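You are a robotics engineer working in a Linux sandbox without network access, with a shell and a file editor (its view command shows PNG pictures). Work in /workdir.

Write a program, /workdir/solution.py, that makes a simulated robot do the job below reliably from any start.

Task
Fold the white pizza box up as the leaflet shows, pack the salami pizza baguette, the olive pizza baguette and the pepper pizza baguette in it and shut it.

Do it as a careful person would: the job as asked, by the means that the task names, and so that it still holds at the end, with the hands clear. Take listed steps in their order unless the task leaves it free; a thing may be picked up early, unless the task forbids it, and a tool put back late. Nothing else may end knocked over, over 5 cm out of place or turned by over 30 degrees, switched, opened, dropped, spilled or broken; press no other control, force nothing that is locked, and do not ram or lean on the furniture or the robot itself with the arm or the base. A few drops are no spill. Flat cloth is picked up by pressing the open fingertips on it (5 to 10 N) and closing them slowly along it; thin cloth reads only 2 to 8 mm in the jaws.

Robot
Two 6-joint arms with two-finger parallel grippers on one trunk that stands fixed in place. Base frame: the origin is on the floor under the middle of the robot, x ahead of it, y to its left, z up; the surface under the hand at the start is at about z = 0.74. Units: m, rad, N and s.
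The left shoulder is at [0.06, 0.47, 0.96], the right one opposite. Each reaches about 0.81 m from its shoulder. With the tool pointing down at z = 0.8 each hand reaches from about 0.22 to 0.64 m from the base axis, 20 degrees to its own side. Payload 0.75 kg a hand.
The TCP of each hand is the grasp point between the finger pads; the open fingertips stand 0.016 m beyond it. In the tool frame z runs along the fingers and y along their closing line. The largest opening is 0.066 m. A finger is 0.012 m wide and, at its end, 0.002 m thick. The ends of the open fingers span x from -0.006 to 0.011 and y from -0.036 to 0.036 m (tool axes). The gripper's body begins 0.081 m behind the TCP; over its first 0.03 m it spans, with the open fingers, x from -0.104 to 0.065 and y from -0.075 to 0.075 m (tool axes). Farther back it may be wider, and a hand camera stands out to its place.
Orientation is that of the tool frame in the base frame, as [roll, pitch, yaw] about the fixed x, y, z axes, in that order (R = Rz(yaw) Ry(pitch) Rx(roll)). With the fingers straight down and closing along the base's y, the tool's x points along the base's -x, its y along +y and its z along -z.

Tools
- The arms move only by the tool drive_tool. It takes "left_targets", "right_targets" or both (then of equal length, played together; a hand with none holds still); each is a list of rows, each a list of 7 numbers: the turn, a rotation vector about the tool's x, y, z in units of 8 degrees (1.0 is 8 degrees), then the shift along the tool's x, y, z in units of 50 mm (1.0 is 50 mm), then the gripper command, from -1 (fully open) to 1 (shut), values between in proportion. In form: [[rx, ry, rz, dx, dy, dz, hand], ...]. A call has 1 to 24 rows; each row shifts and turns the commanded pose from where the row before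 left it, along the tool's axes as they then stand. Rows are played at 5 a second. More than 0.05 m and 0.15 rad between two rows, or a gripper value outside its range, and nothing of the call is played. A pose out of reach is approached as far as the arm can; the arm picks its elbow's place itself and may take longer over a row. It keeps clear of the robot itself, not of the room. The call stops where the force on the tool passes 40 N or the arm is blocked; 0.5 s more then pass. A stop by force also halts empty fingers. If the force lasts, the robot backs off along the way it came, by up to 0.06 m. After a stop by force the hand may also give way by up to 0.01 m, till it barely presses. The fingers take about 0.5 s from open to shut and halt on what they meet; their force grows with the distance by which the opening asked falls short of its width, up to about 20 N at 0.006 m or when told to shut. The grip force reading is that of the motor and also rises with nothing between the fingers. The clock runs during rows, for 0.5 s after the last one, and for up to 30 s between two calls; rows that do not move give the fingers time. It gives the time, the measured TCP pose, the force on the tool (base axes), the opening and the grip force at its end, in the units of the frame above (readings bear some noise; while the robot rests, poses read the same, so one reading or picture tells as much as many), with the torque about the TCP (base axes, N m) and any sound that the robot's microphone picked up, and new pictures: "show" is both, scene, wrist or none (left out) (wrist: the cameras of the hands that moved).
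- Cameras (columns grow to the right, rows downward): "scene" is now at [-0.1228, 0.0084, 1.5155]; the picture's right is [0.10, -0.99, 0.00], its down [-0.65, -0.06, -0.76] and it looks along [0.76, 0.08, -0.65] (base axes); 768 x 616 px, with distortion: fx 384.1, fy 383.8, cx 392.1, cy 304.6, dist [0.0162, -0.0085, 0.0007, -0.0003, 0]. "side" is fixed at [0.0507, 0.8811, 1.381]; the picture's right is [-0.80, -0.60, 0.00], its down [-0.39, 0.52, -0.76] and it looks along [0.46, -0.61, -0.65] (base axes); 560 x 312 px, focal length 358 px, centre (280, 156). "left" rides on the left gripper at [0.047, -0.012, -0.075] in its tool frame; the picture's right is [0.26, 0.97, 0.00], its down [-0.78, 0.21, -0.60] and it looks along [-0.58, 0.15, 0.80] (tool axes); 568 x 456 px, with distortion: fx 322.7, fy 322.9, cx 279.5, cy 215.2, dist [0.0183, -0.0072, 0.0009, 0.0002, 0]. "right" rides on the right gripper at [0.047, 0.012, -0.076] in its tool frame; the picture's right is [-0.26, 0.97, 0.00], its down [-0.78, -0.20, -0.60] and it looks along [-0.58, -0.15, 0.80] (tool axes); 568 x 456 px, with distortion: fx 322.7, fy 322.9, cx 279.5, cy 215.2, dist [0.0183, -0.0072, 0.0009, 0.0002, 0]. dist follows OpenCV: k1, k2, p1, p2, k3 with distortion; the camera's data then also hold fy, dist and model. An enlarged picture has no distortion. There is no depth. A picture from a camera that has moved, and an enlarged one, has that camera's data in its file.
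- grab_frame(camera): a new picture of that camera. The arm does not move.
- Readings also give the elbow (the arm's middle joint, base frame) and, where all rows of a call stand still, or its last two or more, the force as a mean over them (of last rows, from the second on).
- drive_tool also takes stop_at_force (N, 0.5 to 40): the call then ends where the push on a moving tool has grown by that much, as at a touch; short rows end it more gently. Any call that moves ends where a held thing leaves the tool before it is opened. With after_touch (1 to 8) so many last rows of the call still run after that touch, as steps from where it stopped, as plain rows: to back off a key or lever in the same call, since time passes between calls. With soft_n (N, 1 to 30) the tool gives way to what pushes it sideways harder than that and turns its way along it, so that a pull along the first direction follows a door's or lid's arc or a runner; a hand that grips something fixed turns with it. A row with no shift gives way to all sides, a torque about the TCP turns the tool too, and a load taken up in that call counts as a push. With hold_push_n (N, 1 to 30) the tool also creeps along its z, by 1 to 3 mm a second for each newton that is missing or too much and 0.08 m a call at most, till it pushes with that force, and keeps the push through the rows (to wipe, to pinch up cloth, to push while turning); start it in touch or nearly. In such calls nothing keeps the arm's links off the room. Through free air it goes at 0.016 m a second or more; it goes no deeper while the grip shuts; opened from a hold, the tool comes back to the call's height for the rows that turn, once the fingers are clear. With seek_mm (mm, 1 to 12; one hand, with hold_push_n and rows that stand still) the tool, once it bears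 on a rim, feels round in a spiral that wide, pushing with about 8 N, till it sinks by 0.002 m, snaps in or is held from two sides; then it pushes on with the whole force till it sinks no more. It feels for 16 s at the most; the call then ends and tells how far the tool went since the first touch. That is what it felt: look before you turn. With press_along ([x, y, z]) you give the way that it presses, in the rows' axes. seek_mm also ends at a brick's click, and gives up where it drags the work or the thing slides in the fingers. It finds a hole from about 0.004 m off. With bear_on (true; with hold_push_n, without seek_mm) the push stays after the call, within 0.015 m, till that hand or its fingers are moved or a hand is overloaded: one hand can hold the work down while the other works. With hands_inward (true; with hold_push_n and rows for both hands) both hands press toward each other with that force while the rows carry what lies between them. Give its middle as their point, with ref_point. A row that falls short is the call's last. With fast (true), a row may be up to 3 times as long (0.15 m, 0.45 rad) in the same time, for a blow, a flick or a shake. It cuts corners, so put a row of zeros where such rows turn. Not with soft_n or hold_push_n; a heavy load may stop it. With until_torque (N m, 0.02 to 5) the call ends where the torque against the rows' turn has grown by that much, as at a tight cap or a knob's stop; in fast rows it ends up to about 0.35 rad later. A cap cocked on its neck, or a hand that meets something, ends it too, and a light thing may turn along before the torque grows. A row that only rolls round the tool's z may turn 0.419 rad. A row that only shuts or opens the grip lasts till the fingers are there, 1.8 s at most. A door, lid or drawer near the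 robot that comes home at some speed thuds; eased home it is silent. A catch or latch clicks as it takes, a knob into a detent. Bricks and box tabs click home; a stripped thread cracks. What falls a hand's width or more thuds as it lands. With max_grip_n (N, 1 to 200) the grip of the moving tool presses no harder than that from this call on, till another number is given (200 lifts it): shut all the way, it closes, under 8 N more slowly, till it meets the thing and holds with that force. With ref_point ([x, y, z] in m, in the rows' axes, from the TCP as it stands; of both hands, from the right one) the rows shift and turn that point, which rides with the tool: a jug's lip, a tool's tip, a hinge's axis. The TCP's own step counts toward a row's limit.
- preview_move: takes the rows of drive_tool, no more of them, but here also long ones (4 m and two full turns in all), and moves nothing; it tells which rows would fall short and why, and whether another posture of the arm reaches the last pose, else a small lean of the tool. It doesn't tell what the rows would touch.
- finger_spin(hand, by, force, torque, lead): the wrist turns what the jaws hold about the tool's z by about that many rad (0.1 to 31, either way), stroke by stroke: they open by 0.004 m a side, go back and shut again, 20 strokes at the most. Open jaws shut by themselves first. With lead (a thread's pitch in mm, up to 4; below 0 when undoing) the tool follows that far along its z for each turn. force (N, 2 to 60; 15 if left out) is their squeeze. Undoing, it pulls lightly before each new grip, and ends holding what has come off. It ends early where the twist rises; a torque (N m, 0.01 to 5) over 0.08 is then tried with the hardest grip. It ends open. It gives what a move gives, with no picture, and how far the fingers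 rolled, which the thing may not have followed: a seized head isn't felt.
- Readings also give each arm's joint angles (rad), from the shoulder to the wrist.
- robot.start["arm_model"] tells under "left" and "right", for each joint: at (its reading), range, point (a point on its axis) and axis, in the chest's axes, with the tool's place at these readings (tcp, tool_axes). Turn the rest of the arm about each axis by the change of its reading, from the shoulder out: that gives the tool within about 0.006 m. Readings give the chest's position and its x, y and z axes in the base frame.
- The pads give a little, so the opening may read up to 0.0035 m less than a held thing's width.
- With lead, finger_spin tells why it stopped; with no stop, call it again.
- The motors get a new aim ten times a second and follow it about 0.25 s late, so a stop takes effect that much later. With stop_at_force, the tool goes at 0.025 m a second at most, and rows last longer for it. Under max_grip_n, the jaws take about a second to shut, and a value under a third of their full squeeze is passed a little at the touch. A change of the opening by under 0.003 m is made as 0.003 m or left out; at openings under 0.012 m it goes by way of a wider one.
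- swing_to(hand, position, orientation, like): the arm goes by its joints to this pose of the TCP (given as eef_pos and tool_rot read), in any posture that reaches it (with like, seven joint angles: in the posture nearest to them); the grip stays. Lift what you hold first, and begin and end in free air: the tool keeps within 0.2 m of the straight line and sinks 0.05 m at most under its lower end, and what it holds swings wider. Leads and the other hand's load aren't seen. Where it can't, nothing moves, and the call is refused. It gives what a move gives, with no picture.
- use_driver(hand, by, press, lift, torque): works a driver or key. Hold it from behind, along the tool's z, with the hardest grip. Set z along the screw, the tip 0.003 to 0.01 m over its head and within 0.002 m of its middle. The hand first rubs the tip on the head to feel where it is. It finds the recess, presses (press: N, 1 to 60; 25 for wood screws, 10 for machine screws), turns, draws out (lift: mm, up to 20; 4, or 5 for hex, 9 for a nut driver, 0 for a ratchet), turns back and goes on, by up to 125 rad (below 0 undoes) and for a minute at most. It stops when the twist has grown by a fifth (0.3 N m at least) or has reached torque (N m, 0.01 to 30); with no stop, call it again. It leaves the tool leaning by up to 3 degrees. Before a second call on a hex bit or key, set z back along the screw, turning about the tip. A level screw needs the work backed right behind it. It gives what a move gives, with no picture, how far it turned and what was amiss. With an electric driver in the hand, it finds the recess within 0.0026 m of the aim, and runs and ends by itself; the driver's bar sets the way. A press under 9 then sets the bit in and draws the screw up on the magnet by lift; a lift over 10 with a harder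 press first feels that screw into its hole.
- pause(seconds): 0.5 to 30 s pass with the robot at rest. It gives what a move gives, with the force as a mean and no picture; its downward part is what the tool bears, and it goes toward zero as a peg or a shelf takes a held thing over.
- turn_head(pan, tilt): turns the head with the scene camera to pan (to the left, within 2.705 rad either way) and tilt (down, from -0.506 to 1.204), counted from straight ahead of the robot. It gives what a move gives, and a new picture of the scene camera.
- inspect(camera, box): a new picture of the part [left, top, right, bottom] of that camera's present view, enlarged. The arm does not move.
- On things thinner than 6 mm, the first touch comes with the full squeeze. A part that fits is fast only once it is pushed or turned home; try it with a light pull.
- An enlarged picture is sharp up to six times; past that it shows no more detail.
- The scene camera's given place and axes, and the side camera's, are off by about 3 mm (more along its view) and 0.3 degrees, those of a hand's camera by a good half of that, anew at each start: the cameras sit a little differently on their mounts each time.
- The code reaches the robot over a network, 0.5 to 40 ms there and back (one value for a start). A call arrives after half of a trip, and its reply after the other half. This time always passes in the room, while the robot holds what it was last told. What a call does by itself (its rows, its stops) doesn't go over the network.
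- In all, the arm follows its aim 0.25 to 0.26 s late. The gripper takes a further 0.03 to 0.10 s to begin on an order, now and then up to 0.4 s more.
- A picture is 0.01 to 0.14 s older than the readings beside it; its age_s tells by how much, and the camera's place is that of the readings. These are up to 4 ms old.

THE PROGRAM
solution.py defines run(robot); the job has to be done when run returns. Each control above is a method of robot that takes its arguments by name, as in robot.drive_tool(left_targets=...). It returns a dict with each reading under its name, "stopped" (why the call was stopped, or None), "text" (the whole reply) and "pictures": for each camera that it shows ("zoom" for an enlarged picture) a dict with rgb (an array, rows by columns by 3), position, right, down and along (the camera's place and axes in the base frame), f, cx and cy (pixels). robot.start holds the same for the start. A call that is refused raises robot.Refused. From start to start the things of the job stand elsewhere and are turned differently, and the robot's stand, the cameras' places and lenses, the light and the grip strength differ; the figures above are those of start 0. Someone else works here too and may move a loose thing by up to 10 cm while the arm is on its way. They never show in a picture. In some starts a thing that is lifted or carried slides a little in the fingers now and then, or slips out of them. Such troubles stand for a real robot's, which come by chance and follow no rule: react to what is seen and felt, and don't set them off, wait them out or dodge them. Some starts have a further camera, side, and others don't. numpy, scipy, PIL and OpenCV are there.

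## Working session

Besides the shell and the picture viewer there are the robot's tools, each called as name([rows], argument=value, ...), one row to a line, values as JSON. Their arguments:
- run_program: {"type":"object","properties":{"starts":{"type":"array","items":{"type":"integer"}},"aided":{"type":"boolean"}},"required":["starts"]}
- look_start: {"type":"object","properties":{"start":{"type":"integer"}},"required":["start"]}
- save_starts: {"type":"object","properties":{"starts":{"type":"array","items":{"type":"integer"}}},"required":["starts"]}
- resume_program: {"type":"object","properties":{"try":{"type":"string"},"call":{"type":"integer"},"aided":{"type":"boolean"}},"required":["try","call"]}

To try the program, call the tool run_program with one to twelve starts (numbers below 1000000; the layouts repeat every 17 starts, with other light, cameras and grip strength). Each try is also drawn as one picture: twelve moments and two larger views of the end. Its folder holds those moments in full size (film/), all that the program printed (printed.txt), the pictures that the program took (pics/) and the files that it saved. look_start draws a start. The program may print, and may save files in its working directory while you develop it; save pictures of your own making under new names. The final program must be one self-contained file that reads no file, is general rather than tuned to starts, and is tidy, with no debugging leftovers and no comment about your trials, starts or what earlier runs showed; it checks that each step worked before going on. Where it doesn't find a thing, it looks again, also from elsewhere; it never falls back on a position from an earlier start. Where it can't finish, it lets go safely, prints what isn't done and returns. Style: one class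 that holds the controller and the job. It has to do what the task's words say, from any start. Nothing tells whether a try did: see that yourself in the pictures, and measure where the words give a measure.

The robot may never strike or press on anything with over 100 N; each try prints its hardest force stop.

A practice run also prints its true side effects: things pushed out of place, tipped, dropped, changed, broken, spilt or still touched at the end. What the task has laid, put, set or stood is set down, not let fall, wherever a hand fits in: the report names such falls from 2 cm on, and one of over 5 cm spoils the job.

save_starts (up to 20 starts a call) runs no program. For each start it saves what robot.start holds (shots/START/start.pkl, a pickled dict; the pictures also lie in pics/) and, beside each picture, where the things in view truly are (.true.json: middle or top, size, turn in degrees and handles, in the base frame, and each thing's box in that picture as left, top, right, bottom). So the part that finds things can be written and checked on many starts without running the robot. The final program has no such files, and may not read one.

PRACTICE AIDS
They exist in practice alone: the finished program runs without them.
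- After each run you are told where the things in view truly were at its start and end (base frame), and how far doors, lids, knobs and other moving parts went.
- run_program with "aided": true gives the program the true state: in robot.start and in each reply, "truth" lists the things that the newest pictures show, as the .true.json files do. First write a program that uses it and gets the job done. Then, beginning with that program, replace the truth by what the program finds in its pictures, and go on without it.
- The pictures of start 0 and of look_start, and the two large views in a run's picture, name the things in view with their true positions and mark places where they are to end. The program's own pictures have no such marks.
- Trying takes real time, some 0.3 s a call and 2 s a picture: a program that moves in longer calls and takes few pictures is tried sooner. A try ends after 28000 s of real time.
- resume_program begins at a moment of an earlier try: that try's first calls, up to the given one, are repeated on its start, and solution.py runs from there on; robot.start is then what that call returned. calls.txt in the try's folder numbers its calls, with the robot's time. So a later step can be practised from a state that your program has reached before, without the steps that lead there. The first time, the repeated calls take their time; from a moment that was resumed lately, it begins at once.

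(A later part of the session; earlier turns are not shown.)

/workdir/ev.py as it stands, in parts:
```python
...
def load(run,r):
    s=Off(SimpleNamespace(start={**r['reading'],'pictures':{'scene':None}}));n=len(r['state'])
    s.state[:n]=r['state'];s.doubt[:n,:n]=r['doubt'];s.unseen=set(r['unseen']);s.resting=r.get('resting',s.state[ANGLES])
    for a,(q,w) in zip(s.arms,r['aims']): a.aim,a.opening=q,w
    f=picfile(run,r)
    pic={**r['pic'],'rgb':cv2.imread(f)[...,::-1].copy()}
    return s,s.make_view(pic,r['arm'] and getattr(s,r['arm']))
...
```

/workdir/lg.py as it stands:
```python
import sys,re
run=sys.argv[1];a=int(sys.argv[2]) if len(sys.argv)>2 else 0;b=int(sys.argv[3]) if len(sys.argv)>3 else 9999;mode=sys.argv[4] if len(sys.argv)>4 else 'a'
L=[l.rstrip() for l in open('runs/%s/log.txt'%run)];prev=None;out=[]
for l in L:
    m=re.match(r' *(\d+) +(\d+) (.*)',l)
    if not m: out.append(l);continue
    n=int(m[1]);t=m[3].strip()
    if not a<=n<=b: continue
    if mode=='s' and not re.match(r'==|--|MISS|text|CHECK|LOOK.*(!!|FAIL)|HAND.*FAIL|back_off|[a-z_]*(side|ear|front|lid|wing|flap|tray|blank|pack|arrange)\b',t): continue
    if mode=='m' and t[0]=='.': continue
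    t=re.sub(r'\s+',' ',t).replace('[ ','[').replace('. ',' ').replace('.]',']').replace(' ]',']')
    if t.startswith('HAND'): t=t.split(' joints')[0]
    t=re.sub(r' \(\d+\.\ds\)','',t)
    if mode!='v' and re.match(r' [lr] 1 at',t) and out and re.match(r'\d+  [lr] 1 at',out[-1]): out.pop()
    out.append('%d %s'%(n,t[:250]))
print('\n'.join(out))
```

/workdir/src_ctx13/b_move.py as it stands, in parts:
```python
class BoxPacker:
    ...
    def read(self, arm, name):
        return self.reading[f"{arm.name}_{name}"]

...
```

```bash
cd /workdir && for r in 47 51; do n=$(grep -m1 MISS runs/067_start$r/log.txt | awk '{print $1}'); echo "== $r"; python3 lg.py 067_start$r $((n-16)) $((n+8)) a | grep -v HAND | cut -c1-150; done
```

```text
== 47
181  l 3 at [113.4 -20.2 83.9] off [1.2 -0.1 -0.9] 0.3° w 25.7/26 F [-0 1 -5]
182 film true box [428 273] -0.7 NS80 FS80
183  l 23 at [-122.6 337.7 311.8] off [-0.2 1.4 1] 0.3° w 28.8/30 F [9 4 3]
185 LOOK ok 0.99 box [426 272] -0.7 err [-1.5 -0.6] 0.3 |NS 79/? FS 81/?
186 CHECKPOINT 3 call 186
186 == 3 set the near side wall upright
186 raise_side near
186 approach left [-130 -22 8] [-130 -22 73]
187  l 21 at [-129.4 -23 74.1] off [0.6 -0.8 1.1] 0.2° w 60.5/60 F [2 0 4]
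188 LOOK ok 0.98 box [426 272] -0.7 err [-1.9 -0.3] -0.1 |NS 79/80 FS 80/80
190  l 1 at [-129.1 -22.8 73.3] off [0.9 -0.6 0.3] 0.2° w 60.5/60 F [6 -6 -5]
191  l 6 at [-127.8 -23.2 9.5] off [2.2 -1.1 1.5] 0.3° w 60.5/60 F [1 -1 4]
192  l 1 at [-129.4 -21.3 7.5] off [0.6 0.9 -0.5] 0.1° w 60.5/60 F [0 0 3]
192 press_down left 10
193  l 10 at [-132.6 -20.7 -20.1] off [-2.6 1.5 -28.1] 0.6° w 60.5/60 F [-1 1 5] hold_push_n
194 text: None ['heard: thud']
194  l 14 at [-116.3 -18.3 -79.3] off [-8.8 3.9 -87.3] 1.0° w 13.3/13 F [-6 3 6] hold_push_n max_grip_n
194 crease_wall near -0.0222
196  l 7 at [-104.9 -22.4 9.7] off [1.6 -0.2 -0.3] 0.3° w 0.0/0 F [-1 0 -7]
197 film true box [355 314] 82.0
197 MISS the left hand doesn't hold the card < check_pinch < crease_wall < raise_side
197 back_off
198  l 3 at [-105.2 -22.3 9.8] off [1.3 -0.1 -0.2] 0.5° w 18.0/18 F [2 -3 1] max_grip_n
199  l 6 at [-104.5 -22.1 80] off [2 0 -0] 0.3° w 18.0/18 F [-1 0 -8]
200  l 21 at [-123.2 333 312.6] off [0.1 -0.7 1.7] 0.3° w 30.1/30 F [-1 1 -6]
200 find_box
202 LOOK FAIL 0.00 box [426 272] -0.8 err [70.9 -41.5] -82.8 |NS 80/? FS 80/? unseen ['BW', 'FW', 'FF', 'NS', 'NF', 'FS', 'NW', 'WT', 'FWi', 'FB', 'FL
204 LOOK FAIL 0.00 box [426 272] -0.8 err [70.9 -41.5] -82.8 |NS 80/? FS 80/? unseen ['BW', 'FW', 'FF', 'NS', 'NF', 'FS', 'NW', 'WT', 'FWi', 'FB', 'FL
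== 51
164  l 4 at [112.6 9.3 86.5] off [0.4 0.8 1.7] 0.2° w 25.9/26 F [-1 -0 -5]
165 film true box [436 240] -2.2 NS80 FS86 FB-9 FF-9
166  l 23 at [-133.6 357.7 309.5] off [0.9 -2 0.2] 0.2° w 29.0/30 F [8 3 3]
168 LOOK ok 0.87 box [435 243] -2.1 err [-0.7 2.6] -0.1 |NS 79/? FS 86/? FB -8/? FF -8/?
169 CHECKPOINT 3 call 169
169 == 3 set the near side wall upright
169 raise_side near
169 approach left [-130 7 8] [-130 7 73]
170  l 21 at [-130.6 7.5 72.5] off [-0.6 0.4 -0.5] 0.5° w 58.6/60 F [1 -1 4]
171 LOOK ok 0.90 box [435 243] -2.1 err [-0.5 2.7] 0.1 |NS 80/80 FS 86/86 FB -8/-9 FF -8/-9
173  l 1 at [-129.2 4.9 73.7] off [0.8 -2.1 0.7] 0.5° w 58.6/60 F [-5 6 2]
174  l 6 at [-132 7 7.3] off [-2 -0.1 -0.7] 0.3° w 58.6/60 F [-1 -0 4]
175  l 1 at [-129.9 6.2 7.3] off [0.1 -0.9 -0.7] 0.4° w 58.6/60 F [-4 3 4]
175 press_down left 10
176  l 10 at [-130.6 5.2 -13.1] off [-0.6 -1.9 -21.1] 0.3° w 60.2/60 F [-7 3 10] hold_push_n
177  l 14 at [-118.1 4 -24.8] off [-10.6 -3.1 -32.8] 1.1° w 11.4/13 F [-23 6 17] hold_push_n max_grip_n
177 crease_wall near 0.00708
179  l 5 at [-106.5 7.4 9.5] off [0 0.3 -0.5] 0.1° w 0.0/0 F [-1 0 -8]
180 film true box [373 260] 11.7 NS79 FS86 FB-9 FF-9
180 MISS the left hand doesn't hold the card < check_pinch < crease_wall < raise_side
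180 back_off
181  l 3 at [-105.7 7.1 9.9] off [0.8 -0 -0.1] 0.2° w 17.9/18 F [-0 -1 -6] max_grip_n
182  l 6 at [-106.1 8.3 80.9] off [0.4 1.2 0.9] 0.3° w 18.1/18 F [0 0 -6]
183  l 21 at [-141.3 358.8 307.5] off [0.3 -0.6 -1.6] 0.6° w 30.7/30 F [2 0 -6]
183 find_box
185 LOOK FAIL 0.48 box [435 243] -2.1 err [160.6 -399] -134.0 |NS 80/79 FS 86/86 FB -8/-9 FF -8/-9 BW -0/-40!! LID 0/-9!! unseen ['NW', 'WT', 'IW', 'N
187 LOOK FAIL 0.45 box [435 243] -2.1 err [160.8 -399.2] -134.5 |NS 80/79 FS 86/86 FB -8/-9 FF -8/-9 BW -0/-40!! LID 0/-9!! unseen ['NW', 'WT', 'IW', 
```

View /workdir/runs/067_start51/film.png

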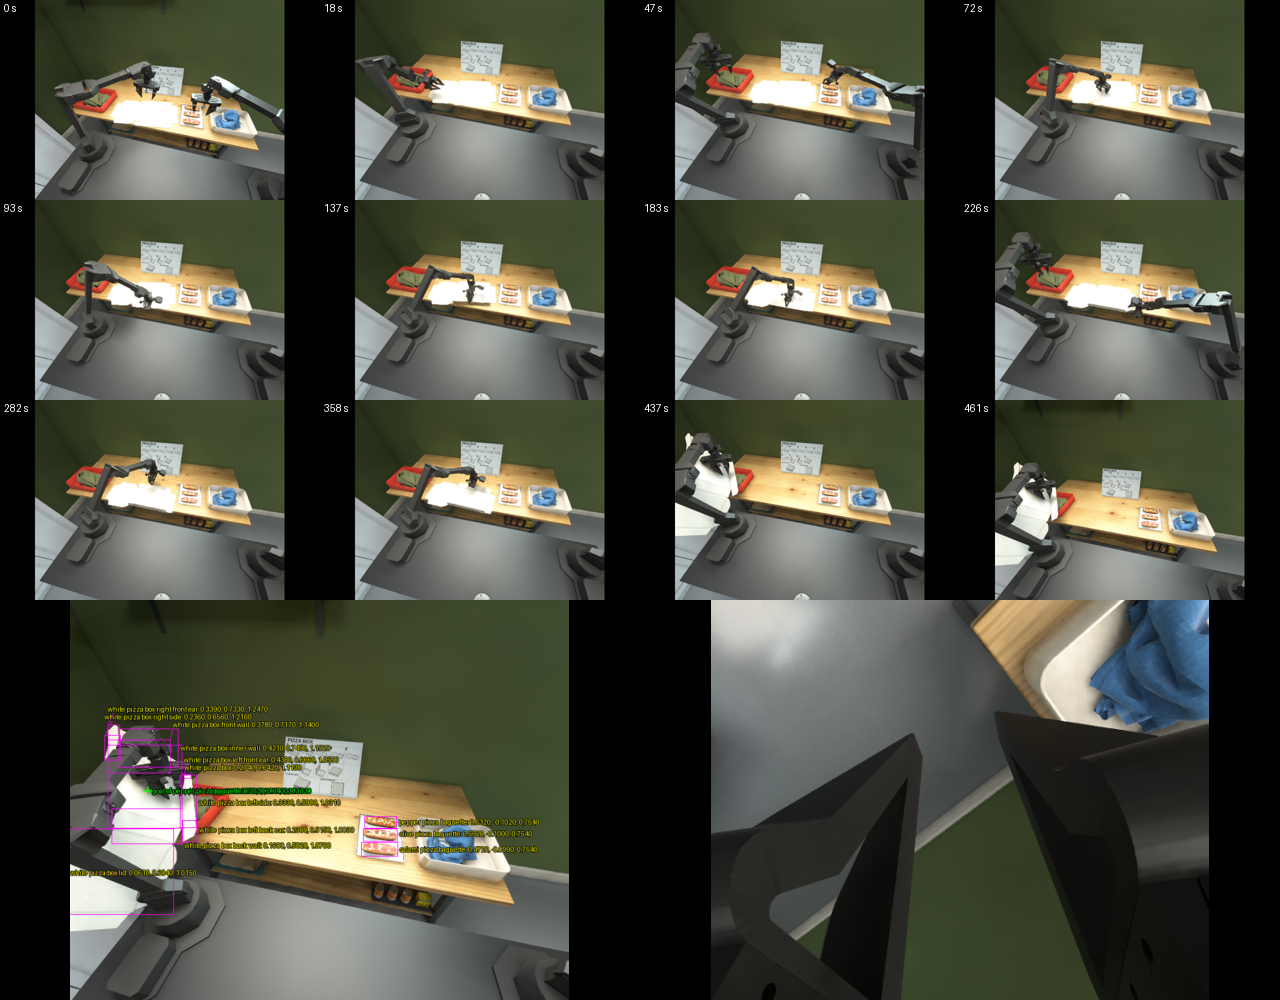

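```bash
cd /workdir && cat > /tmp/rolls.py <<'E'
import re,glob,sys
for d in sorted(glob.glob('/workdir/runs/'+sys.argv[1]+'_start*')):
    L=open(d+'/log.txt').read().split('\n');out=[];last='';bx=''
    for i,l in enumerate(L):
        m=re.search(r'LOOK.*box \[ ?(\d+)\. +(-?\d+).*FS (\d+)/(\S+)',l)
        if m: last=m[3]+'/'+m[4];bx=m[1]+','+m[2]
        if 'roll_wall far' in l or 'crease_wall far' in l or 'crease_side far' in l:
            w=[re.search(r'w (\S+)/',x)[1] for x in L[i-1:i+2] if re.search(r' w \S+/',x)]
            out.append('%s %s@%s w%s'%(last,l.split()[2][0],bx,'>'.join(w)))
    print(d[-7:],' | '.join(out)[:200])
E
python3 /tmp/rolls.py 066; python3 /tmp/rolls.py 067; python3 lg.py 067_start58 120 138 a | grep -v HAND | cut -c1-170;  python3 lg.py 067_start54 124 140 a | grep -v HAND | cut -c1-170
```

```text
start34  r@ w | 29/? r@409,239 w | 39/? c@411,242 w | 40/? r@374,246 w | 43/? c@366,248 w
start35  r@ w | 32/? r@397,294 w | 43/? c@394,296 w | 42/? r@395,297 w | 47/? c@391,301 w
start36  r@ w | 34/? r@403,246 w | 35/? r@401,248 w | 39/? c@405,249 w | 38/? r@366,258 w | 44/? c@361,261 w | 37/? r@333,259 w
start37  r@ w | 31/? r@399,202 w | 32/? r@397,205 w | 34/? r@394,207 w | 34/? r@391,210 w | 41/? c@382,215 w
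start38  r@ w | 30/? r@411,231 w | 33/? c@411,233 w
start39  r@ w | 31/? r@410,207 w | 41/? c@407,208 w
start40  r@ w | 32/? r@403,221 w | 32/? r@401,222 w | 33/? c@404,225 w | 37/? r@375,227 w | 40/? c@376,229 w | 37/? r@334,235 w | 43/? c@327,238 w
start41  r@ w | 30/? r@412,287 w | 31/? r@409,290 w | 35/? c@411,293 w | 29/? r@346,292 w | 41/? c@346,295 w
start42  r@ w | 27/? r@403,201 w | 34/? c@403,203 w
start43  r@ w | 15/? r@400,224 w | 14/? r@401,229 w | 28/? r@401,233 w | 33/? c@400,239 w
start44  r@ w | 29/? r@405,341 w | 38/? c@404,341 w
start46  r@ w | 30/? r@412,85 w | 31/? c@414,85 w
start45 18/21 r@402,207 w46.3>42.8 | 24/27 c@403,207 w19.5>13.2 | 26/30 c@404,206 w12.0>3.9 | 79/78 c@404,206 w12.6>1.9
start47 18/20 r@425,268 w45.0>43.7 | 41/40 c@426,270 w13.7>2.0
start48 17/19 r@404,189 w52.3>43.7 | 32/38 c@402,190 w13.4>1.9
start49 17/19 r@400,269 w53.6>43.6 | 39/39 c@397,272 w13.7>4.0
start50 19/20 r@405,201 w51.6>43.2 | 31/39!! c@404,202 w11.8>3.6
start51 18/20 r@431,238 w51.5>43.5 | 39/39 c@424,241 w17.6>3.2
start52 18/20 r@404,296 w51.7>43.7 | 39/39 c@405,296 w14.4>2.2
start54 18/20 r@403,198 w45.2>43.6 | 37/41 c@403,197 w12.4>2.0
start58 13/15 r@422,290 w45.5>43.0 | 10/12 r@426,288 w45.2>43.0 | 10/11 r@428,287 w46.3>44.6 | 17/18 r@425,290 w45.5>44.8 | 37/37 c@430,291 w12.1>3.4
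start59 
start60 18/20 r@401,219 w45.2>44.7 | 36/37 c@401,220 w12.3>4.1
start61 17/19 r@406,337 w43.9>42.8 | 12/14 r@406,338 w54.1>43.9 | 15/16 r@403,341 w47.9>44.5 | 32/37 c@406,343 w13.3>3.7
120 LOOK ok 0.97 box [422 290] -0.1 err [-1.6 4.1] 0.2 |NS 79/80 FS 13/15
122  l 1 at [131.5 -41.5 74] off [1.5 -1.8 1] 0.3° w 60.1/60 F [-11 5 1]
123  l 6 at [129.2 -41 5.9] off [-0.8 -1.3 -2.1] 0.5° w 60.1/60 F [-1 1 3]
126  l 1 at [130.2 -39 7.8] off [0.2 0.7 -0.2] 0.2° w 60.1/60 F [-1 0 -5]
126 press_down left 6
127  l 10 at [139.3 -43.7 4.9] off [9.3 -4 -3.1] 2.8° w 60.1/60 F [-3 2 4] hold_push_n
128  l 6 at [138.3 -44.2 4] off [12.2 -4.5 -4] 3.3° w 45.5/44 F [6 -2 10] hold_push_n max_grip_n
128 roll_wall far -0.0397 0
129  l 22 at [134.3 -48.2 21.3] off [20.3 -8.6 -4.6] 4.1° w 43.0/44 F [-1 -0 12] hold_push_n
129 press_down left 6
130  l 10 at [134.2 -48.4 21.3] off [20.2 -8.7 -4.7] 4.1° w 42.8/44 F [-1 0 11] hold_push_n bear_on
133  l 4 at [139.3 -46.4 23.1] off [20.7 -6.7 -7.9] 4.1° w 63.7/66 F [1 0 10] max_grip_n
135  l 8 at [123.4 -39.5 67.5] off [0.7 0.2 -0.5] 0.4° w 66.1/66 F [-13 6 0]
136  l 23 at [-115.4 315.4 312.1] off [-0.7 0.8 2.5] 0.4° w 66.1/66 F [7 4 2]
138 LOOK ok 0.97 box [426 288] 0.5 err [-1.7 3.9] 0.1 |NS 79/80 FS 11/?
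138 raise_side far
138 restore_blank
138 -- -1 lift the far wall off the table
138 approach left [130 -38 8] [130 -38 73]
124  l 1 at [131 49.7 71.4] off [1 -1.8 -1.6] 0.4° w 59.9/60 F [2 -1 2]
125  l 6 at [129.6 49.5 7.3] off [-0.4 -2 -0.7] 0.3° w 59.9/60 F [4 -0 3]
128  l 1 at [129.5 52.7 7.7] off [-0.5 1.2 -0.3] 0.3° w 59.9/60 F [0 1 -5]
128 press_down left 6
129  l 10 at [138.7 48.1 3.9] off [8.7 -3.4 -4.1] 2.6° w 60.1/60 F [-1 -0 7] hold_push_n
130  l 7 at [137.1 47.8 3.5] off [11.6 -3.8 -4.5] 2.9° w 45.2/43 F [6 -2 8] hold_push_n max_grip_n
130 roll_wall far 0.0515 0
131  l 22 at [131.5 44.9 22.2] off [17.6 -6.6 -3.6] 4.1° w 43.6/43 F [0 -0 12] hold_push_n
131 press_down left 6
132  l 10 at [131.4 45 22.2] off [17.5 -6.6 -3.6] 4.0° w 43.6/43 F [2 -1 9] hold_push_n bear_on
135  l 4 at [134.2 47.3 23.1] off [15.6 -4.3 -7.9] 3.1° w 64.3/66 F [1 0 11] max_grip_n
137  l 7 at [122 51.1 66.9] off [-0.6 -0.4 -1.1] 0.1° w 66.1/66 F [-12 5 2]
138  l 22 at [-101.8 413.8 311.6] off [2 -1 1.3] 0.6° w 66.1/66 F [8 3 4]
140 LOOK ok 0.97 box [403 197] 1.9 err [-2.4 1.4] -0.1 |NS 79/? FS 38/?
140 raise_side far
140 restore_blank
140 -- -1 lift the far wall off the table
140 approach left [130 53 8] [130 53 73]
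```

```bash
cd /workdir && for d in runs/066_start{34,38,41,43,44,46} runs/067_start{45,47,49,51,58,61}; do echo -n "$d "; awk '/tip_blank/{t=1} t&&/approach left \[130|approach left \[131/{f=1} f&&/hold_push_n/{print; if(++n>=3) exit}' $d/log.txt | sed 's/.* at//; s/hold_push_n.*//' | tr -s ' ' | tr '\n' '|' ; echo; done; python3 - <<'E'
import pickle,numpy as np
np.set_printoptions(precision=1,suppress=True)
for r in pickle.load(open('/workdir/runs/067_start58/rec.pkl','rb')):
    if r['kind']=='lag' and 126<=r['n']<=130: print(r['n'],np.degrees(r['aim']),np.degrees(r['sent']-r['aim']),np.degrees(r['q']-r['aim']),r['way'])
E
```

```text
runs/066_start34  [131.3 12.5 2.6] off [ 0.3 -1.4 -5.4] 0.6° w 58.7/60 F [ 1. 0. 10.] | [129.3 12.4 3.1] off [ 2.8 -1.5 -4.9] 0.4° w 49.8/43 F [ 7. -2. 7.] | [124.2 10. 22.5] off [ 7.9 -3.9 -5.1] 1.0° w 43.8/43 F [ 3. -0. 10.] |
runs/066_start38  [138.5 18.3 4.7] off [ 7.5 -2.6 -3.3] 2.3° w 60.5/60 F [-1. -0. 14.] | [135.3 18. 4.2] off [ 8.7 -2.9 -3.8] 2.3° w 45.3/43 F [10. -6. 9.] | [127.9 17.2 21.5] off [12.9 -3.7 -4.4] 2.7° w 43.7/43 F [ 0. -1. 11.] |
runs/066_start41  [130.7 -34.3 2.7] off [-0.3 -1.1 -5.3] 0.4° w 59.4/60 F [ 0. 1. 11.] | [128.7 -34.5 3. ] off [ 2.2 -1.4 -5. ] 0.5° w 50.7/43 F [ 5. -1. 8.] | [124.2 -36.7 21. ] off [ 7.5 -3.5 -7. ] 0.6° w 44.2/43 F [-2. -0. 10.] |
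runs/066_start43  [141. 24.8 5.2] off [10. -4.9 -2.8] 2.7° w 59.0/60 F [-1. 1. 6.] | [139.7 24.5 4.5] off [13.1 -5.2 -3.5] 3.1° w 43.6/43 F [-0. 1. 7.] | [136.3 21.9 22.9] off [21.9 -7.7 -2.3] 4.6° w 43.6/43 F [-0. 1. 11.] |
runs/066_start44  [130.6 -76. 1.9] off [-0.4 -1. -6.1] 0.7° w 59.5/60 F [ 5. -1. 11.] | [127.5 -76. 2.5] off [ 0.8 -1. -5.5] 0.7° w 52.1/44 F [ 6. -2. 9.] | [125.9 -77.3 20.9] off [ 8.8 -2.3 -7.7] 0.5° w 43.9/44 F [-1. -0. 11.] |
runs/066_start46  [136.3 56.6 3.7] off [ 5.3 -3.4 -4.3] 1.4° w 59.8/60 F [ 4. -2. 11.] | [135.2 55.7 3.9] off [ 8.7 -4.3 -4.1] 2.4° w 47.8/43 F [ 7. -4. 9.] | [131.9 52.7 22.5] off [16.2 -7.3 -4.3] 3.7° w 43.7/43 F [0. 1. 9.] |
runs/067_start45  [137.5 40.4 4. ] off [ 7.5 -2.6 -4. ] 2.4° w 61.1/60 F [-6. 3. 12.] | [134.7 39.7 3.8] off [ 9.3 -3.3 -4.2] 2.7° w 46.3/43 F [ 8. -3. 9.] | [128. 38.9 20.8] off [13.7 -4.1 -5.5] 3.0° w 42.8/43 F [ 0. 0. 11.] |
runs/067_start47  [138.3 -21. 4.6] off [ 8.3 -2.8 -3.4] 2.5° w 58.7/60 F [ 0. -1. 12.] | [135.6 -21.2 4.4] off [10.1 -3. -3.6] 2.4° w 45.0/43 F [13. -6. 10.] | [128.1 -22.8 22.6] off [14.2 -4.6 -3.1] 3.3° w 43.7/43 F [-2. 1. 12.] |
runs/067_start49  [129.1 -18.9 3.5] off [-0.9 -0.1 -4.5] 0.4° w 61.2/60 F [-1. 1. 10.] | [128.1 -19.5 3.6] off [ 2.5 -0.7 -4.4] 0.6° w 53.6/43 F [ 7. -3. 7.] | [125.6 -22.6 21.7] off [ 9.1 -3.8 -7.4] 0.7° w 43.6/43 F [-2. 1. 12.] |
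runs/067_start51  [130. 11. 2.3] off [ 0. -1.1 -5.7] 0.5° w 59.0/60 F [-2. 1. 10.] | [128.8 11. 2.3] off [ 3.2 -1.1 -5.7] 0.6° w 51.5/43 F [ 7. -3. 9.] | [123.7 8.3 22.1] off [ 7.8 -3.8 -6.2] 0.8° w 43.5/43 F [-1. -1. 11.] |
runs/067_start58  [139.3 -43.7 4.9] off [ 9.3 -4. -3.1] 2.8° w 60.1/60 F [-3. 2. 4.] | [138.3 -44.2 4. ] off [12.2 -4.5 -4. ] 3.3° w 45.5/44 F [ 6. -2. 10.] | [134.3 -48.2 21.3] off [20.3 -8.6 -4.6] 4.1° w 43.0/44 F [-1. -0. 12.] |
runs/067_start61  [141.5 -78.7 6.2] off [11.5 -3.7 -1.8] 3.2° w 60.9/60 F [-1. 0. 7.] | [138.7 -79.1 5. ] off [13.1 -4.1 -3. ] 3.5° w 43.9/43 F [ 9. -4. 11.] | [130.8 -80.3 22.2] off [17.3 -5.3 -3.1] 3.6° w 42.8/43 F [-2. 1. 13.] |
126 [ 24.6  51.7  65.1   0.3  62.5 -68.6] [ 0.2 -2.9 -0.8  0.2  0.1  0.1] [-0.1 -0.1  0.3 -0.1 -0.4 -0. ] [ 1. -1. -1.  1.  1.  1.]
127 [ 24.6  51.7  65.1   0.3  62.5 -68.6] [ 0.2 -2.9 -0.8  0.2  0.1  0.1] [-0.   0.3  0.2 -0.  -3.3 -0.1] [ 1. -1. -1.  1.  1.  1.]
128 [ 24.8  50.9  66.6   0.3  61.8 -68.4] [ 0.2 -2.9 -0.8  0.2  0.1  0.1] [-0.1  0.6 -0.2  0.1 -3.6 -0.1] [ 1. -1. -1.  1.  1.  1.]
129 [  36.3   38.   112.6 -118.7   31.6   54.4] [ 0.1 -2.9 -0.8  0.2  0.1  0.1] [-0.7  3.5 -3.7 -5.9  1.7  6.6] [ 1. -1. -1.  1.  1.  1.]
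130 [  36.3   38.   112.6 -118.7   31.6   54.4] [ 0.1 -2.9 -0.8  0.2  0.1  0.1] [-0.7  3.6 -3.7 -6.   1.7  6.6] [ 1. -1. -1.  1.  1.  1.]
```

```bash
cd /workdir && python3 - <<'E'
import pickle,numpy as np,glob
np.set_printoptions(precision=1,suppress=True,linewidth=200)
rows=[]
for d in sorted(glob.glob('/workdir/runs/067*')):
    prev={}
    for r in pickle.load(open(d+'/rec.pkl','rb')):
        if r['kind']!='lag': continue
        if 'press_down' in r['by'] and 'roll_wall' not in r['by'] and r['arm'] in prev:
            p=prev[r['arm']];who=[b for b in r['by'] if b in('raise_side','drag','tip_blank','fold_ears')][-1]
            if who=='raise_side' and np.degrees(r['aim'][2])<85: rows.append('%s %3d aim %s dq %s lead %s way %s z %.1f>%.1f'%(d[-2:],r['n'],np.degrees(r['aim'][[1,2,4]]).round(),np.degrees(r['q']-p['q']),np.degrees(r['sent']-r['aim'])[[1,2,4]],r['way'][[1,2,4]],p['z']*1000,r['z']*1000))
        prev[r['arm']]=r
print('\n'.join(rows))
E
```

```text
45 128 aim [49. 72. 59.] dq [-0.1  0.1  0.2  0.1 -2.8 -0.2] lead [-2.6 -0.1 -0.2] way [-1.  1. -1.] z 5.8>4.0
45 147 aim [49. 71. 59.] dq [-0.1  0.3  0.4 -0.2 -2.7 -0. ] lead [-2.4 -0.1  0.2] way [-1.  1.  1.] z 8.0>3.6
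45 178 aim [49. 71. 59.] dq [-0.   0.5  0.  -0.1 -0.6 -0.1] lead [-0.2 -0.1 -0.2] way [ 1.  1. -1.] z 7.1>2.8
45 202 aim [49. 71. 59.] dq [-0.   0.6 -0.   0.  -0.8 -0.1] lead [-0.2 -0.1 -0.2] way [ 1.  1. -1.] z 8.4>2.9
47 150 aim [53. 62. 66.] dq [-0.   0.1  0.4 -0.  -3.2 -0.2] lead [-2.4  0.  -0.2] way [-1.  1. -1.] z 7.0>4.6
47 167 aim [54. 62. 66.] dq [-0.   0.4  0.1  0.  -0.8 -0.2] lead [-0.2 -0.1 -0.2] way [ 1.  1. -1.] z 7.6>3.2
48 137 aim [50. 68. 63.] dq [-0.   0.4  0.1  0.1 -0.6 -0. ] lead [-0.2 -0.1 -0.2] way [ 1.  1. -1.] z 8.1>4.0
48 155 aim [50. 69. 63.] dq [-0.   0.3 -0.1 -0.1 -0.3  0. ] lead [-0.2 -0.1 -0.2] way [ 1.  1. -1.] z 6.8>4.3
49 128 aim [48. 73. 58.] dq [-0.1  0.4  0.1  0.  -0.6 -0.2] lead [-0.2 -0.1 -0.2] way [ 1.  1. -1.] z 7.5>3.5
49 145 aim [47. 74. 58.] dq [ 0.   0.4  0.  -0.1 -0.7 -0.2] lead [-0.2 -0.1 -0.2] way [ 1.  1. -1.] z 7.0>3.5
50 126 aim [49. 70. 63.] dq [ 0.   0.4  0.1 -0.  -0.6 -0.1] lead [-0.2 -0.1 -0.2] way [ 1.  1. -1.] z 7.3>3.1
50 143 aim [49. 71. 62.] dq [ 0.   0.4  0.3  0.  -0.9 -0.3] lead [-0.2 -0.1 -0.2] way [ 1.  1. -1.] z 8.0>3.2
51 130 aim [52. 64. 61.] dq [-0.   0.5  0.2  0.1 -0.9 -0.3] lead [-0.2 -0.1 -0.2] way [ 1.  1. -1.] z 8.3>2.3
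51 150 aim [51. 66. 60.] dq [ 0.   0.4 -0.1 -0.  -3.1 -0.3] lead [-2.4 -1.  -0.2] way [-1. -1. -1.] z 8.5>5.5
52 119 aim [50. 69. 63.] dq [-0.   0.5 -0.  -0.  -0.5 -0.1] lead [-0.2 -0.1 -0.2] way [ 1.  1. -1.] z 7.6>3.4
52 136 aim [50. 69. 63.] dq [ 0.1  0.4  0.  -0.1 -0.8 -0.1] lead [-0.2 -0.1 -0.2] way [ 1.  1. -1.] z 7.2>3.3
54 129 aim [48. 72. 60.] dq [-0.1  0.5 -0.1  0.5 -3.  -0.8] lead [-2.6 -0.7  0.2] way [-1. -1.  1.] z 7.7>3.9
54 147 aim [47. 73. 59.] dq [-0.1  0.4  0.2  0.2 -2.8 -0.5] lead [-2.3  0.2 -0.4] way [-1.  1. -1.] z 7.8>3.7
58 127 aim [52. 65. 62.] dq [ 0.   0.4 -0.1  0.  -2.9 -0. ] lead [-2.9 -0.8  0.1] way [-1. -1.  1.] z 7.8>4.9
58 146 aim [52. 64. 63.] dq [-0.1  0.3 -0.1  0.1 -3.3 -0.2] lead [-2.5 -0.9 -0.2] way [-1. -1. -1.] z 7.2>4.8
58 165 aim [53. 63. 64.] dq [-0.1  0.4 -0.  -0.1 -2.6  0.1] lead [-2.6  0.1 -0.5] way [-1.  1. -1.] z 6.9>3.7
58 185 aim [52. 64. 63.] dq [-0.   0.7 -0.2 -0.1 -2.6  0.1] lead [-2.4 -1.3  0.6] way [-1. -1.  1.] z 10.3>4.5
58 205 aim [53. 62. 64.] dq [ 0.  -0.2  0.6 -0.1 -2.8  0.5] lead [-2.7 -0.1 -0.1] way [-1.  1. -1.] z 4.7>3.7
60 126 aim [49. 72. 62.] dq [-0.   0.4 -0.   0.1 -3.  -0.1] lead [-2.4 -0.9  0.2] way [-1. -1.  1.] z 8.0>4.9
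60 146 aim [49. 71. 62.] dq [-0.1  0.   0.5  0.1 -3.1  0.1] lead [-2.6  0.4 -0.4] way [-1.  1. -1.] z 6.7>4.6
61 125 aim [49. 70. 63.] dq [-0.1  0.2  0.1  0.2 -3.4 -0.3] lead [-3.1 -0.2 -0.5] way [-1. -1. -1.] z 8.1>6.2
61 142 aim [49. 70. 63.] dq [ 0.   0.4  0.1  0.  -0.5 -0.2] lead [-0.2 -0.1 -0.2] way [ 1.  1. -1.] z 7.7>3.2
61 162 aim [48. 71. 62.] dq [ 0.1 -0.   0.5 -0.2 -3.   0. ] lead [-2.6  0.4 -0.5] way [-1.  1. -1.] z 7.0>4.9
61 181 aim [49. 71. 62.] dq [-0.1  0.3 -0.   0.1 -2.8 -0.4] lead [-2.4 -0.1 -0.2] way [-1.  1. -1.] z 8.2>5.4
```

```bash
cd /workdir && for r in 50 60; do n=$(grep -m1 MISS runs/067_start$r/log.txt | awk '{print $1}'); echo "== $r"; python3 lg.py 067_start$r $((n-42)) $((n+4)) a | grep -v HAND | sed 's/film true box//; s/NB[0-9]* FB[0-9]*//; s/NB [^ ]* FB [^ ]*//' | cut -c1-135 | tail -44; done
```

```text
== 50
339  r 1 at [-66.3 -105.9 51.8] off [0.2 -3.4 -13.4] 1.2° w 5.0/6 F [2 -2 -8]
340  [415 203] 0.3 NS88 FS88  NF90 FF90 FW90 WT59 IW120 BW3
341  r 6 at [-64.6 -101.8 38.2] off [1.8 0.8 1] 0.5° w 5.3/6 F [-2 -12 7]
342  [421 206] -2.2 NS88 FS88  NF90 FF90 FW90 WT60 IW120 BW3
343  l 5 at [47.1 -99.6 15.8] off [2.1 4.2 3.5] 2.5° w 9.8/0 F [12 -7 2]
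344  [418 207] -2.2 NS88 FS88  NF90 FF90 FW90 WT60 IW119
345  l 5 at [47.9 -98.5 11.4] off [2.9 4.6 -1.9] 1.8° w 8.6/0 F [-10 14 3]
346  [419 208] -2.6 NS88 FS88  NF90 FF90 FW90 WT60 IW120
347  l 5 at [48.2 -99.8 15.1] off [3.2 4 2.9] 2.5° w 9.6/0 F [12 -6 2]
348  [418 207] -1.7 NS88 FS88  NF90 FF90 FW90 WT60 IW119
349  l 5 at [48.1 -98 11.1] off [3.1 5.2 -2.1] 1.8° w 8.9/0 F [-11 15 3]
350  [420 209] -2.7 NS88 FS88  NF90 FF90 FW90 WT60 IW120
351  l 5 at [48.1 -99.5 15.1] off [3.1 4.1 2.9] 2.4° w 9.6/0 F [12 -8 1]
352  [419 207] -1.9 NS88 FS88  NF90 FF90 FW90 WT60 IW119 BW2
353  l 5 at [47.9 -98.1 10.5] off [2.9 5.1 -2.8] 1.7° w 8.9/0 F [-11 14 4]
354  [420 209] -3.0 NS88 FS88  NF90 FF90 FW90 WT60 IW120
355  l 5 at [47.9 -99.3 15.6] off [2.9 4.3 3.3] 2.3° w 9.8/0 F [12 -7 2]
356  [418 207] -1.9 NS88 FS88  NF90 FF90 FW90 WT60 IW119 BW2
357  l 5 at [47.5 -97.7 10.9] off [2.5 5.4 -2.4] 1.8° w 8.9/0 F [-11 14 3]
358  [419 209] -2.7 NS88 FS88  NF90 FF90 FW90 WT60 IW120
359  l 5 at [47.8 -99.1 15.5] off [2.8 4.5 3.3] 2.2° w 9.6/0 F [12 -6 1]
360  [418 207] -1.9 NS88 FS88  NF90 FF90 FW90 WT60 IW119 BW2
361  l 5 at [47.4 -97.8 10.7] off [2.4 5.4 -2.6] 1.9° w 8.9/0 F [-12 14 3]
362  [419 209] -2.7 NS88 FS88  NF90 FF90 FW90 WT60 IW120
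363  l 5 at [47.4 -99.3 15.9] off [2.4 4.3 3.6] 2.3° w 9.6/0 F [12 -8 2]
364  [417 207] -1.9 NS88 FS88  NF90 FF90 FW90 WT60 IW119 BW2
365  l 5 at [47.8 -97.8 10.5] off [2.8 5.4 -2.8] 1.7° w 8.9/0 F [-11 14 2]
366  [419 209] -2.7 NS88 FS88  NF90 FF90 FW90 WT60 IW120
367  r 5 at [-67.9 -102 93.4] off [-1.5 0.5 -3.8] 0.5° w 5.8/6 F [-1 -1 -5]
368  [407 201] 2.2 NS88 FS88  NF90 FF90 FW90 WT60 IW120
371  r 47 at [-141.9 -792.8 311.1] off [-2.4 1.9 1.2] 0.1° w 30.2/30 F [0 0 3]
371 let_go left 0.04 0.07
372  l 3 at [44.5 -103 11] off [-0.5 0.2 -2.2] 0.3° w 40.3/40 F [-7 6 3] max_grip_n
373  [408 185] 2.3 NS87 FS87  NF89 FF89 FW87 WT44 IW95
374  l 3 at [43.7 -107 81.2] off [-1.3 -0.1 -1.9] 0.2° w 40.8/40 F [-1 0 -7]
375  [408 178] 2.4 NS87 FS87  NF89 FF89 FW87 WT41 IW97 BW2
377 text: stopped in row 16 (left hand): the held thing left the tool; the commanded pose is now the measured one ['heard: thud', 'stop
377  l 27 at [84.1 251.3 253] off [0 0 0] 0.0° w 39.8/40 F [-2 -0 -2]
377 MISS the arm was stopped: stopped in row 16 (left hand): the held thing left the tool; the commanded pose is now the measured one <
377 back_off
379  l 3 at [84.5 251.4 251.5] off [0.1 -0 -0.5] 0.0° w 57.8/58 F [-2 0 -4] max_grip_n
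380  l 6 at [83.8 249.3 322] off [0.1 0.1 0] 0.0° w 57.8/58 F [-11 1 -6]
381  l 12 at [-74.2 414.4 312.1] off [-0.4 -0.3 1.7] 0.3° w 57.8/58 F [7 3 4]
381 find_box
== 60
427  r 4 at [-66.8 -102.5 64.4] off [-0.3 -0.4 -0.8] 0.3° w 5.6/6 F [-2 -10 4]
428  [407 186] 2.6 NS88 FS88  NF90 FF90 FW91 WT58 IW121
429  r 6 at [-62.5 -95.2 57.1] off [4 7 19.9] 2.2° w 6.0/6 F [-6 -14 18]
430  [413 192] 1.6 NS88 FS88  NF90 FF90 FW90 WT59 IW120
431  l 5 at [49.1 -99.8 17.1] off [4.1 4.1 4.8] 0.8° w 10.2/0 F [12 -8 1]
432  [412 193] 1.3 NS88 FS88  NF90 FF90 FW90 WT61 IW118
433  l 5 at [49.5 -98.2 16.4] off [4.5 4.7 3.1] 0.3° w 8.3/0 F [-11 15 8]
434  [413 193] 1.3 NS88 FS88  NF90 FF90 FW90 WT60 IW119
435  l 5 at [49.3 -99.2 15.3] off [4.3 4.7 3] 1.0° w 10.1/0 F [14 -9 -1]
436  [413 193] 1.3 NS88 FS88  NF90 FF90 FW90 WT63 IW117
437  l 5 at [49.9 -98.3 14.8] off [4.9 4.6 1.5] 0.3° w 8.3/0 F [-11 15 8]
438  [413 194] 1.2 NS88 FS88  NF90 FF90 FW90 WT60 IW119
439  l 5 at [49.5 -99.3 13.8] off [4.5 4.6 1.6] 0.8° w 10.2/0 F [15 -10 -2]
440  [413 194] 1.2 NS88 FS88  NF90 FF90 FW90 WT64 IW116
441  l 5 at [49.9 -97.7 13.3] off [4.9 5.2 0.1] 0.2° w 8.4/0 F [-9 15 5]
442  [413 194] 1.1 NS88 FS88  NF90 FF90 FW90 WT60 IW119
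443  l 5 at [49.2 -98.9 12.5] off [4.2 5 0.3] 0.9° w 10.4/0 F [16 -10 -2]
444  [413 194] 1.1 NS88 FS88  NF90 FF90 FW90 WT64 IW115
445  l 5 at [49.5 -96.9 12.3] off [4.5 6 -1] 0.4° w 8.4/0 F [-10 14 4]
446  [413 195] 1.2 NS88 FS88  NF90 FF90 FW90 WT61 IW119
447  l 5 at [49.2 -98.3 11.4] off [4.2 5.5 -0.8] 1.0° w 10.2/0 F [14 -10 -3]
448  [413 195] 1.1 NS88 FS88  NF90 FF90 FW90 WT65 IW115
449  l 5 at [49.5 -97.1 11.2] off [4.5 5.8 -2.1] 0.3° w 8.4/0 F [-11 14 3]
450  [413 195] 1.1 NS88 FS88  NF90 FF90 FW90 WT61 IW119
451  l 5 at [48.5 -98.4 11] off [3.5 5.5 -1.2] 0.9° w 10.4/0 F [17 -12 -4]
452  [412 195] 0.8 NS88 FS88  NF90 FF90 FW90 WT65 IW115
453  l 5 at [48.7 -96.9 10.8] off [3.7 5.9 -2.4] 0.6° w 8.4/0 F [-10 14 3]
454  [413 195] 0.5 NS88 FS88  NF90 FF90 FW90 WT61 IW119
455  r 5 at [-67.3 -101.2 97.6] off [-0.8 0.9 0.4] 0.2° w 5.6/6 F [0 -2 -4]
456  [408 190] 1.9 NS88 FS88  NF90 FF90 FW90 WT62 IW118
458  r 47 at [-115.3 -777.4 310.4] off [-4.3 2.2 -2.9] 0.7° w 28.1/30 F [-5 3 -4]
458 let_go left 0.04 0.07
459  l 3 at [46 -102.1 10.5] off [1 0.7 -2.7] 0.6° w 40.5/40 F [-4 4 -1] max_grip_n
460  [409 175] 0.9 NS87 FS87  NF89 FF89 FW86 WT44 IW92
461  l 3 at [44.5 -107.5 80.1] off [-0.5 -1 -3.1] 0.4° w 41.4/40 F [0 -0 -5]
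462  [408 169] 0.4 NS87 FS87  NF89 FF89 FW86 WT43 IW92
463 text: stopped in row 5 (left hand): the held thing left the tool; the commanded pose is now the measured one ['stopped in row 5 (le
463  l 27 at [98 3 145.2] off [0 0 0] 0.0° w 40.7/40 F [-5 2 -2]
463 MISS the arm was stopped: stopped in row 5 (left hand): the held thing left the tool; the commanded pose is now the measured one < 
463 back_off
465  l 3 at [97.5 3.3 140.2] off [0.3 -0.2 -0.4] 0.1° w 58.7/59 F [2 -1 -1] max_grip_n
466  l 6 at [98 0.7 209.9] off [0.1 0.3 -0.6] 0.1° w 58.7/59 F [-14 9 -4]
467  l 23 at [-90.8 420.7 310.8] off [0.3 -0.9 0.8] 0.3° w 58.7/59 F [6 3 5]
467 find_box
```

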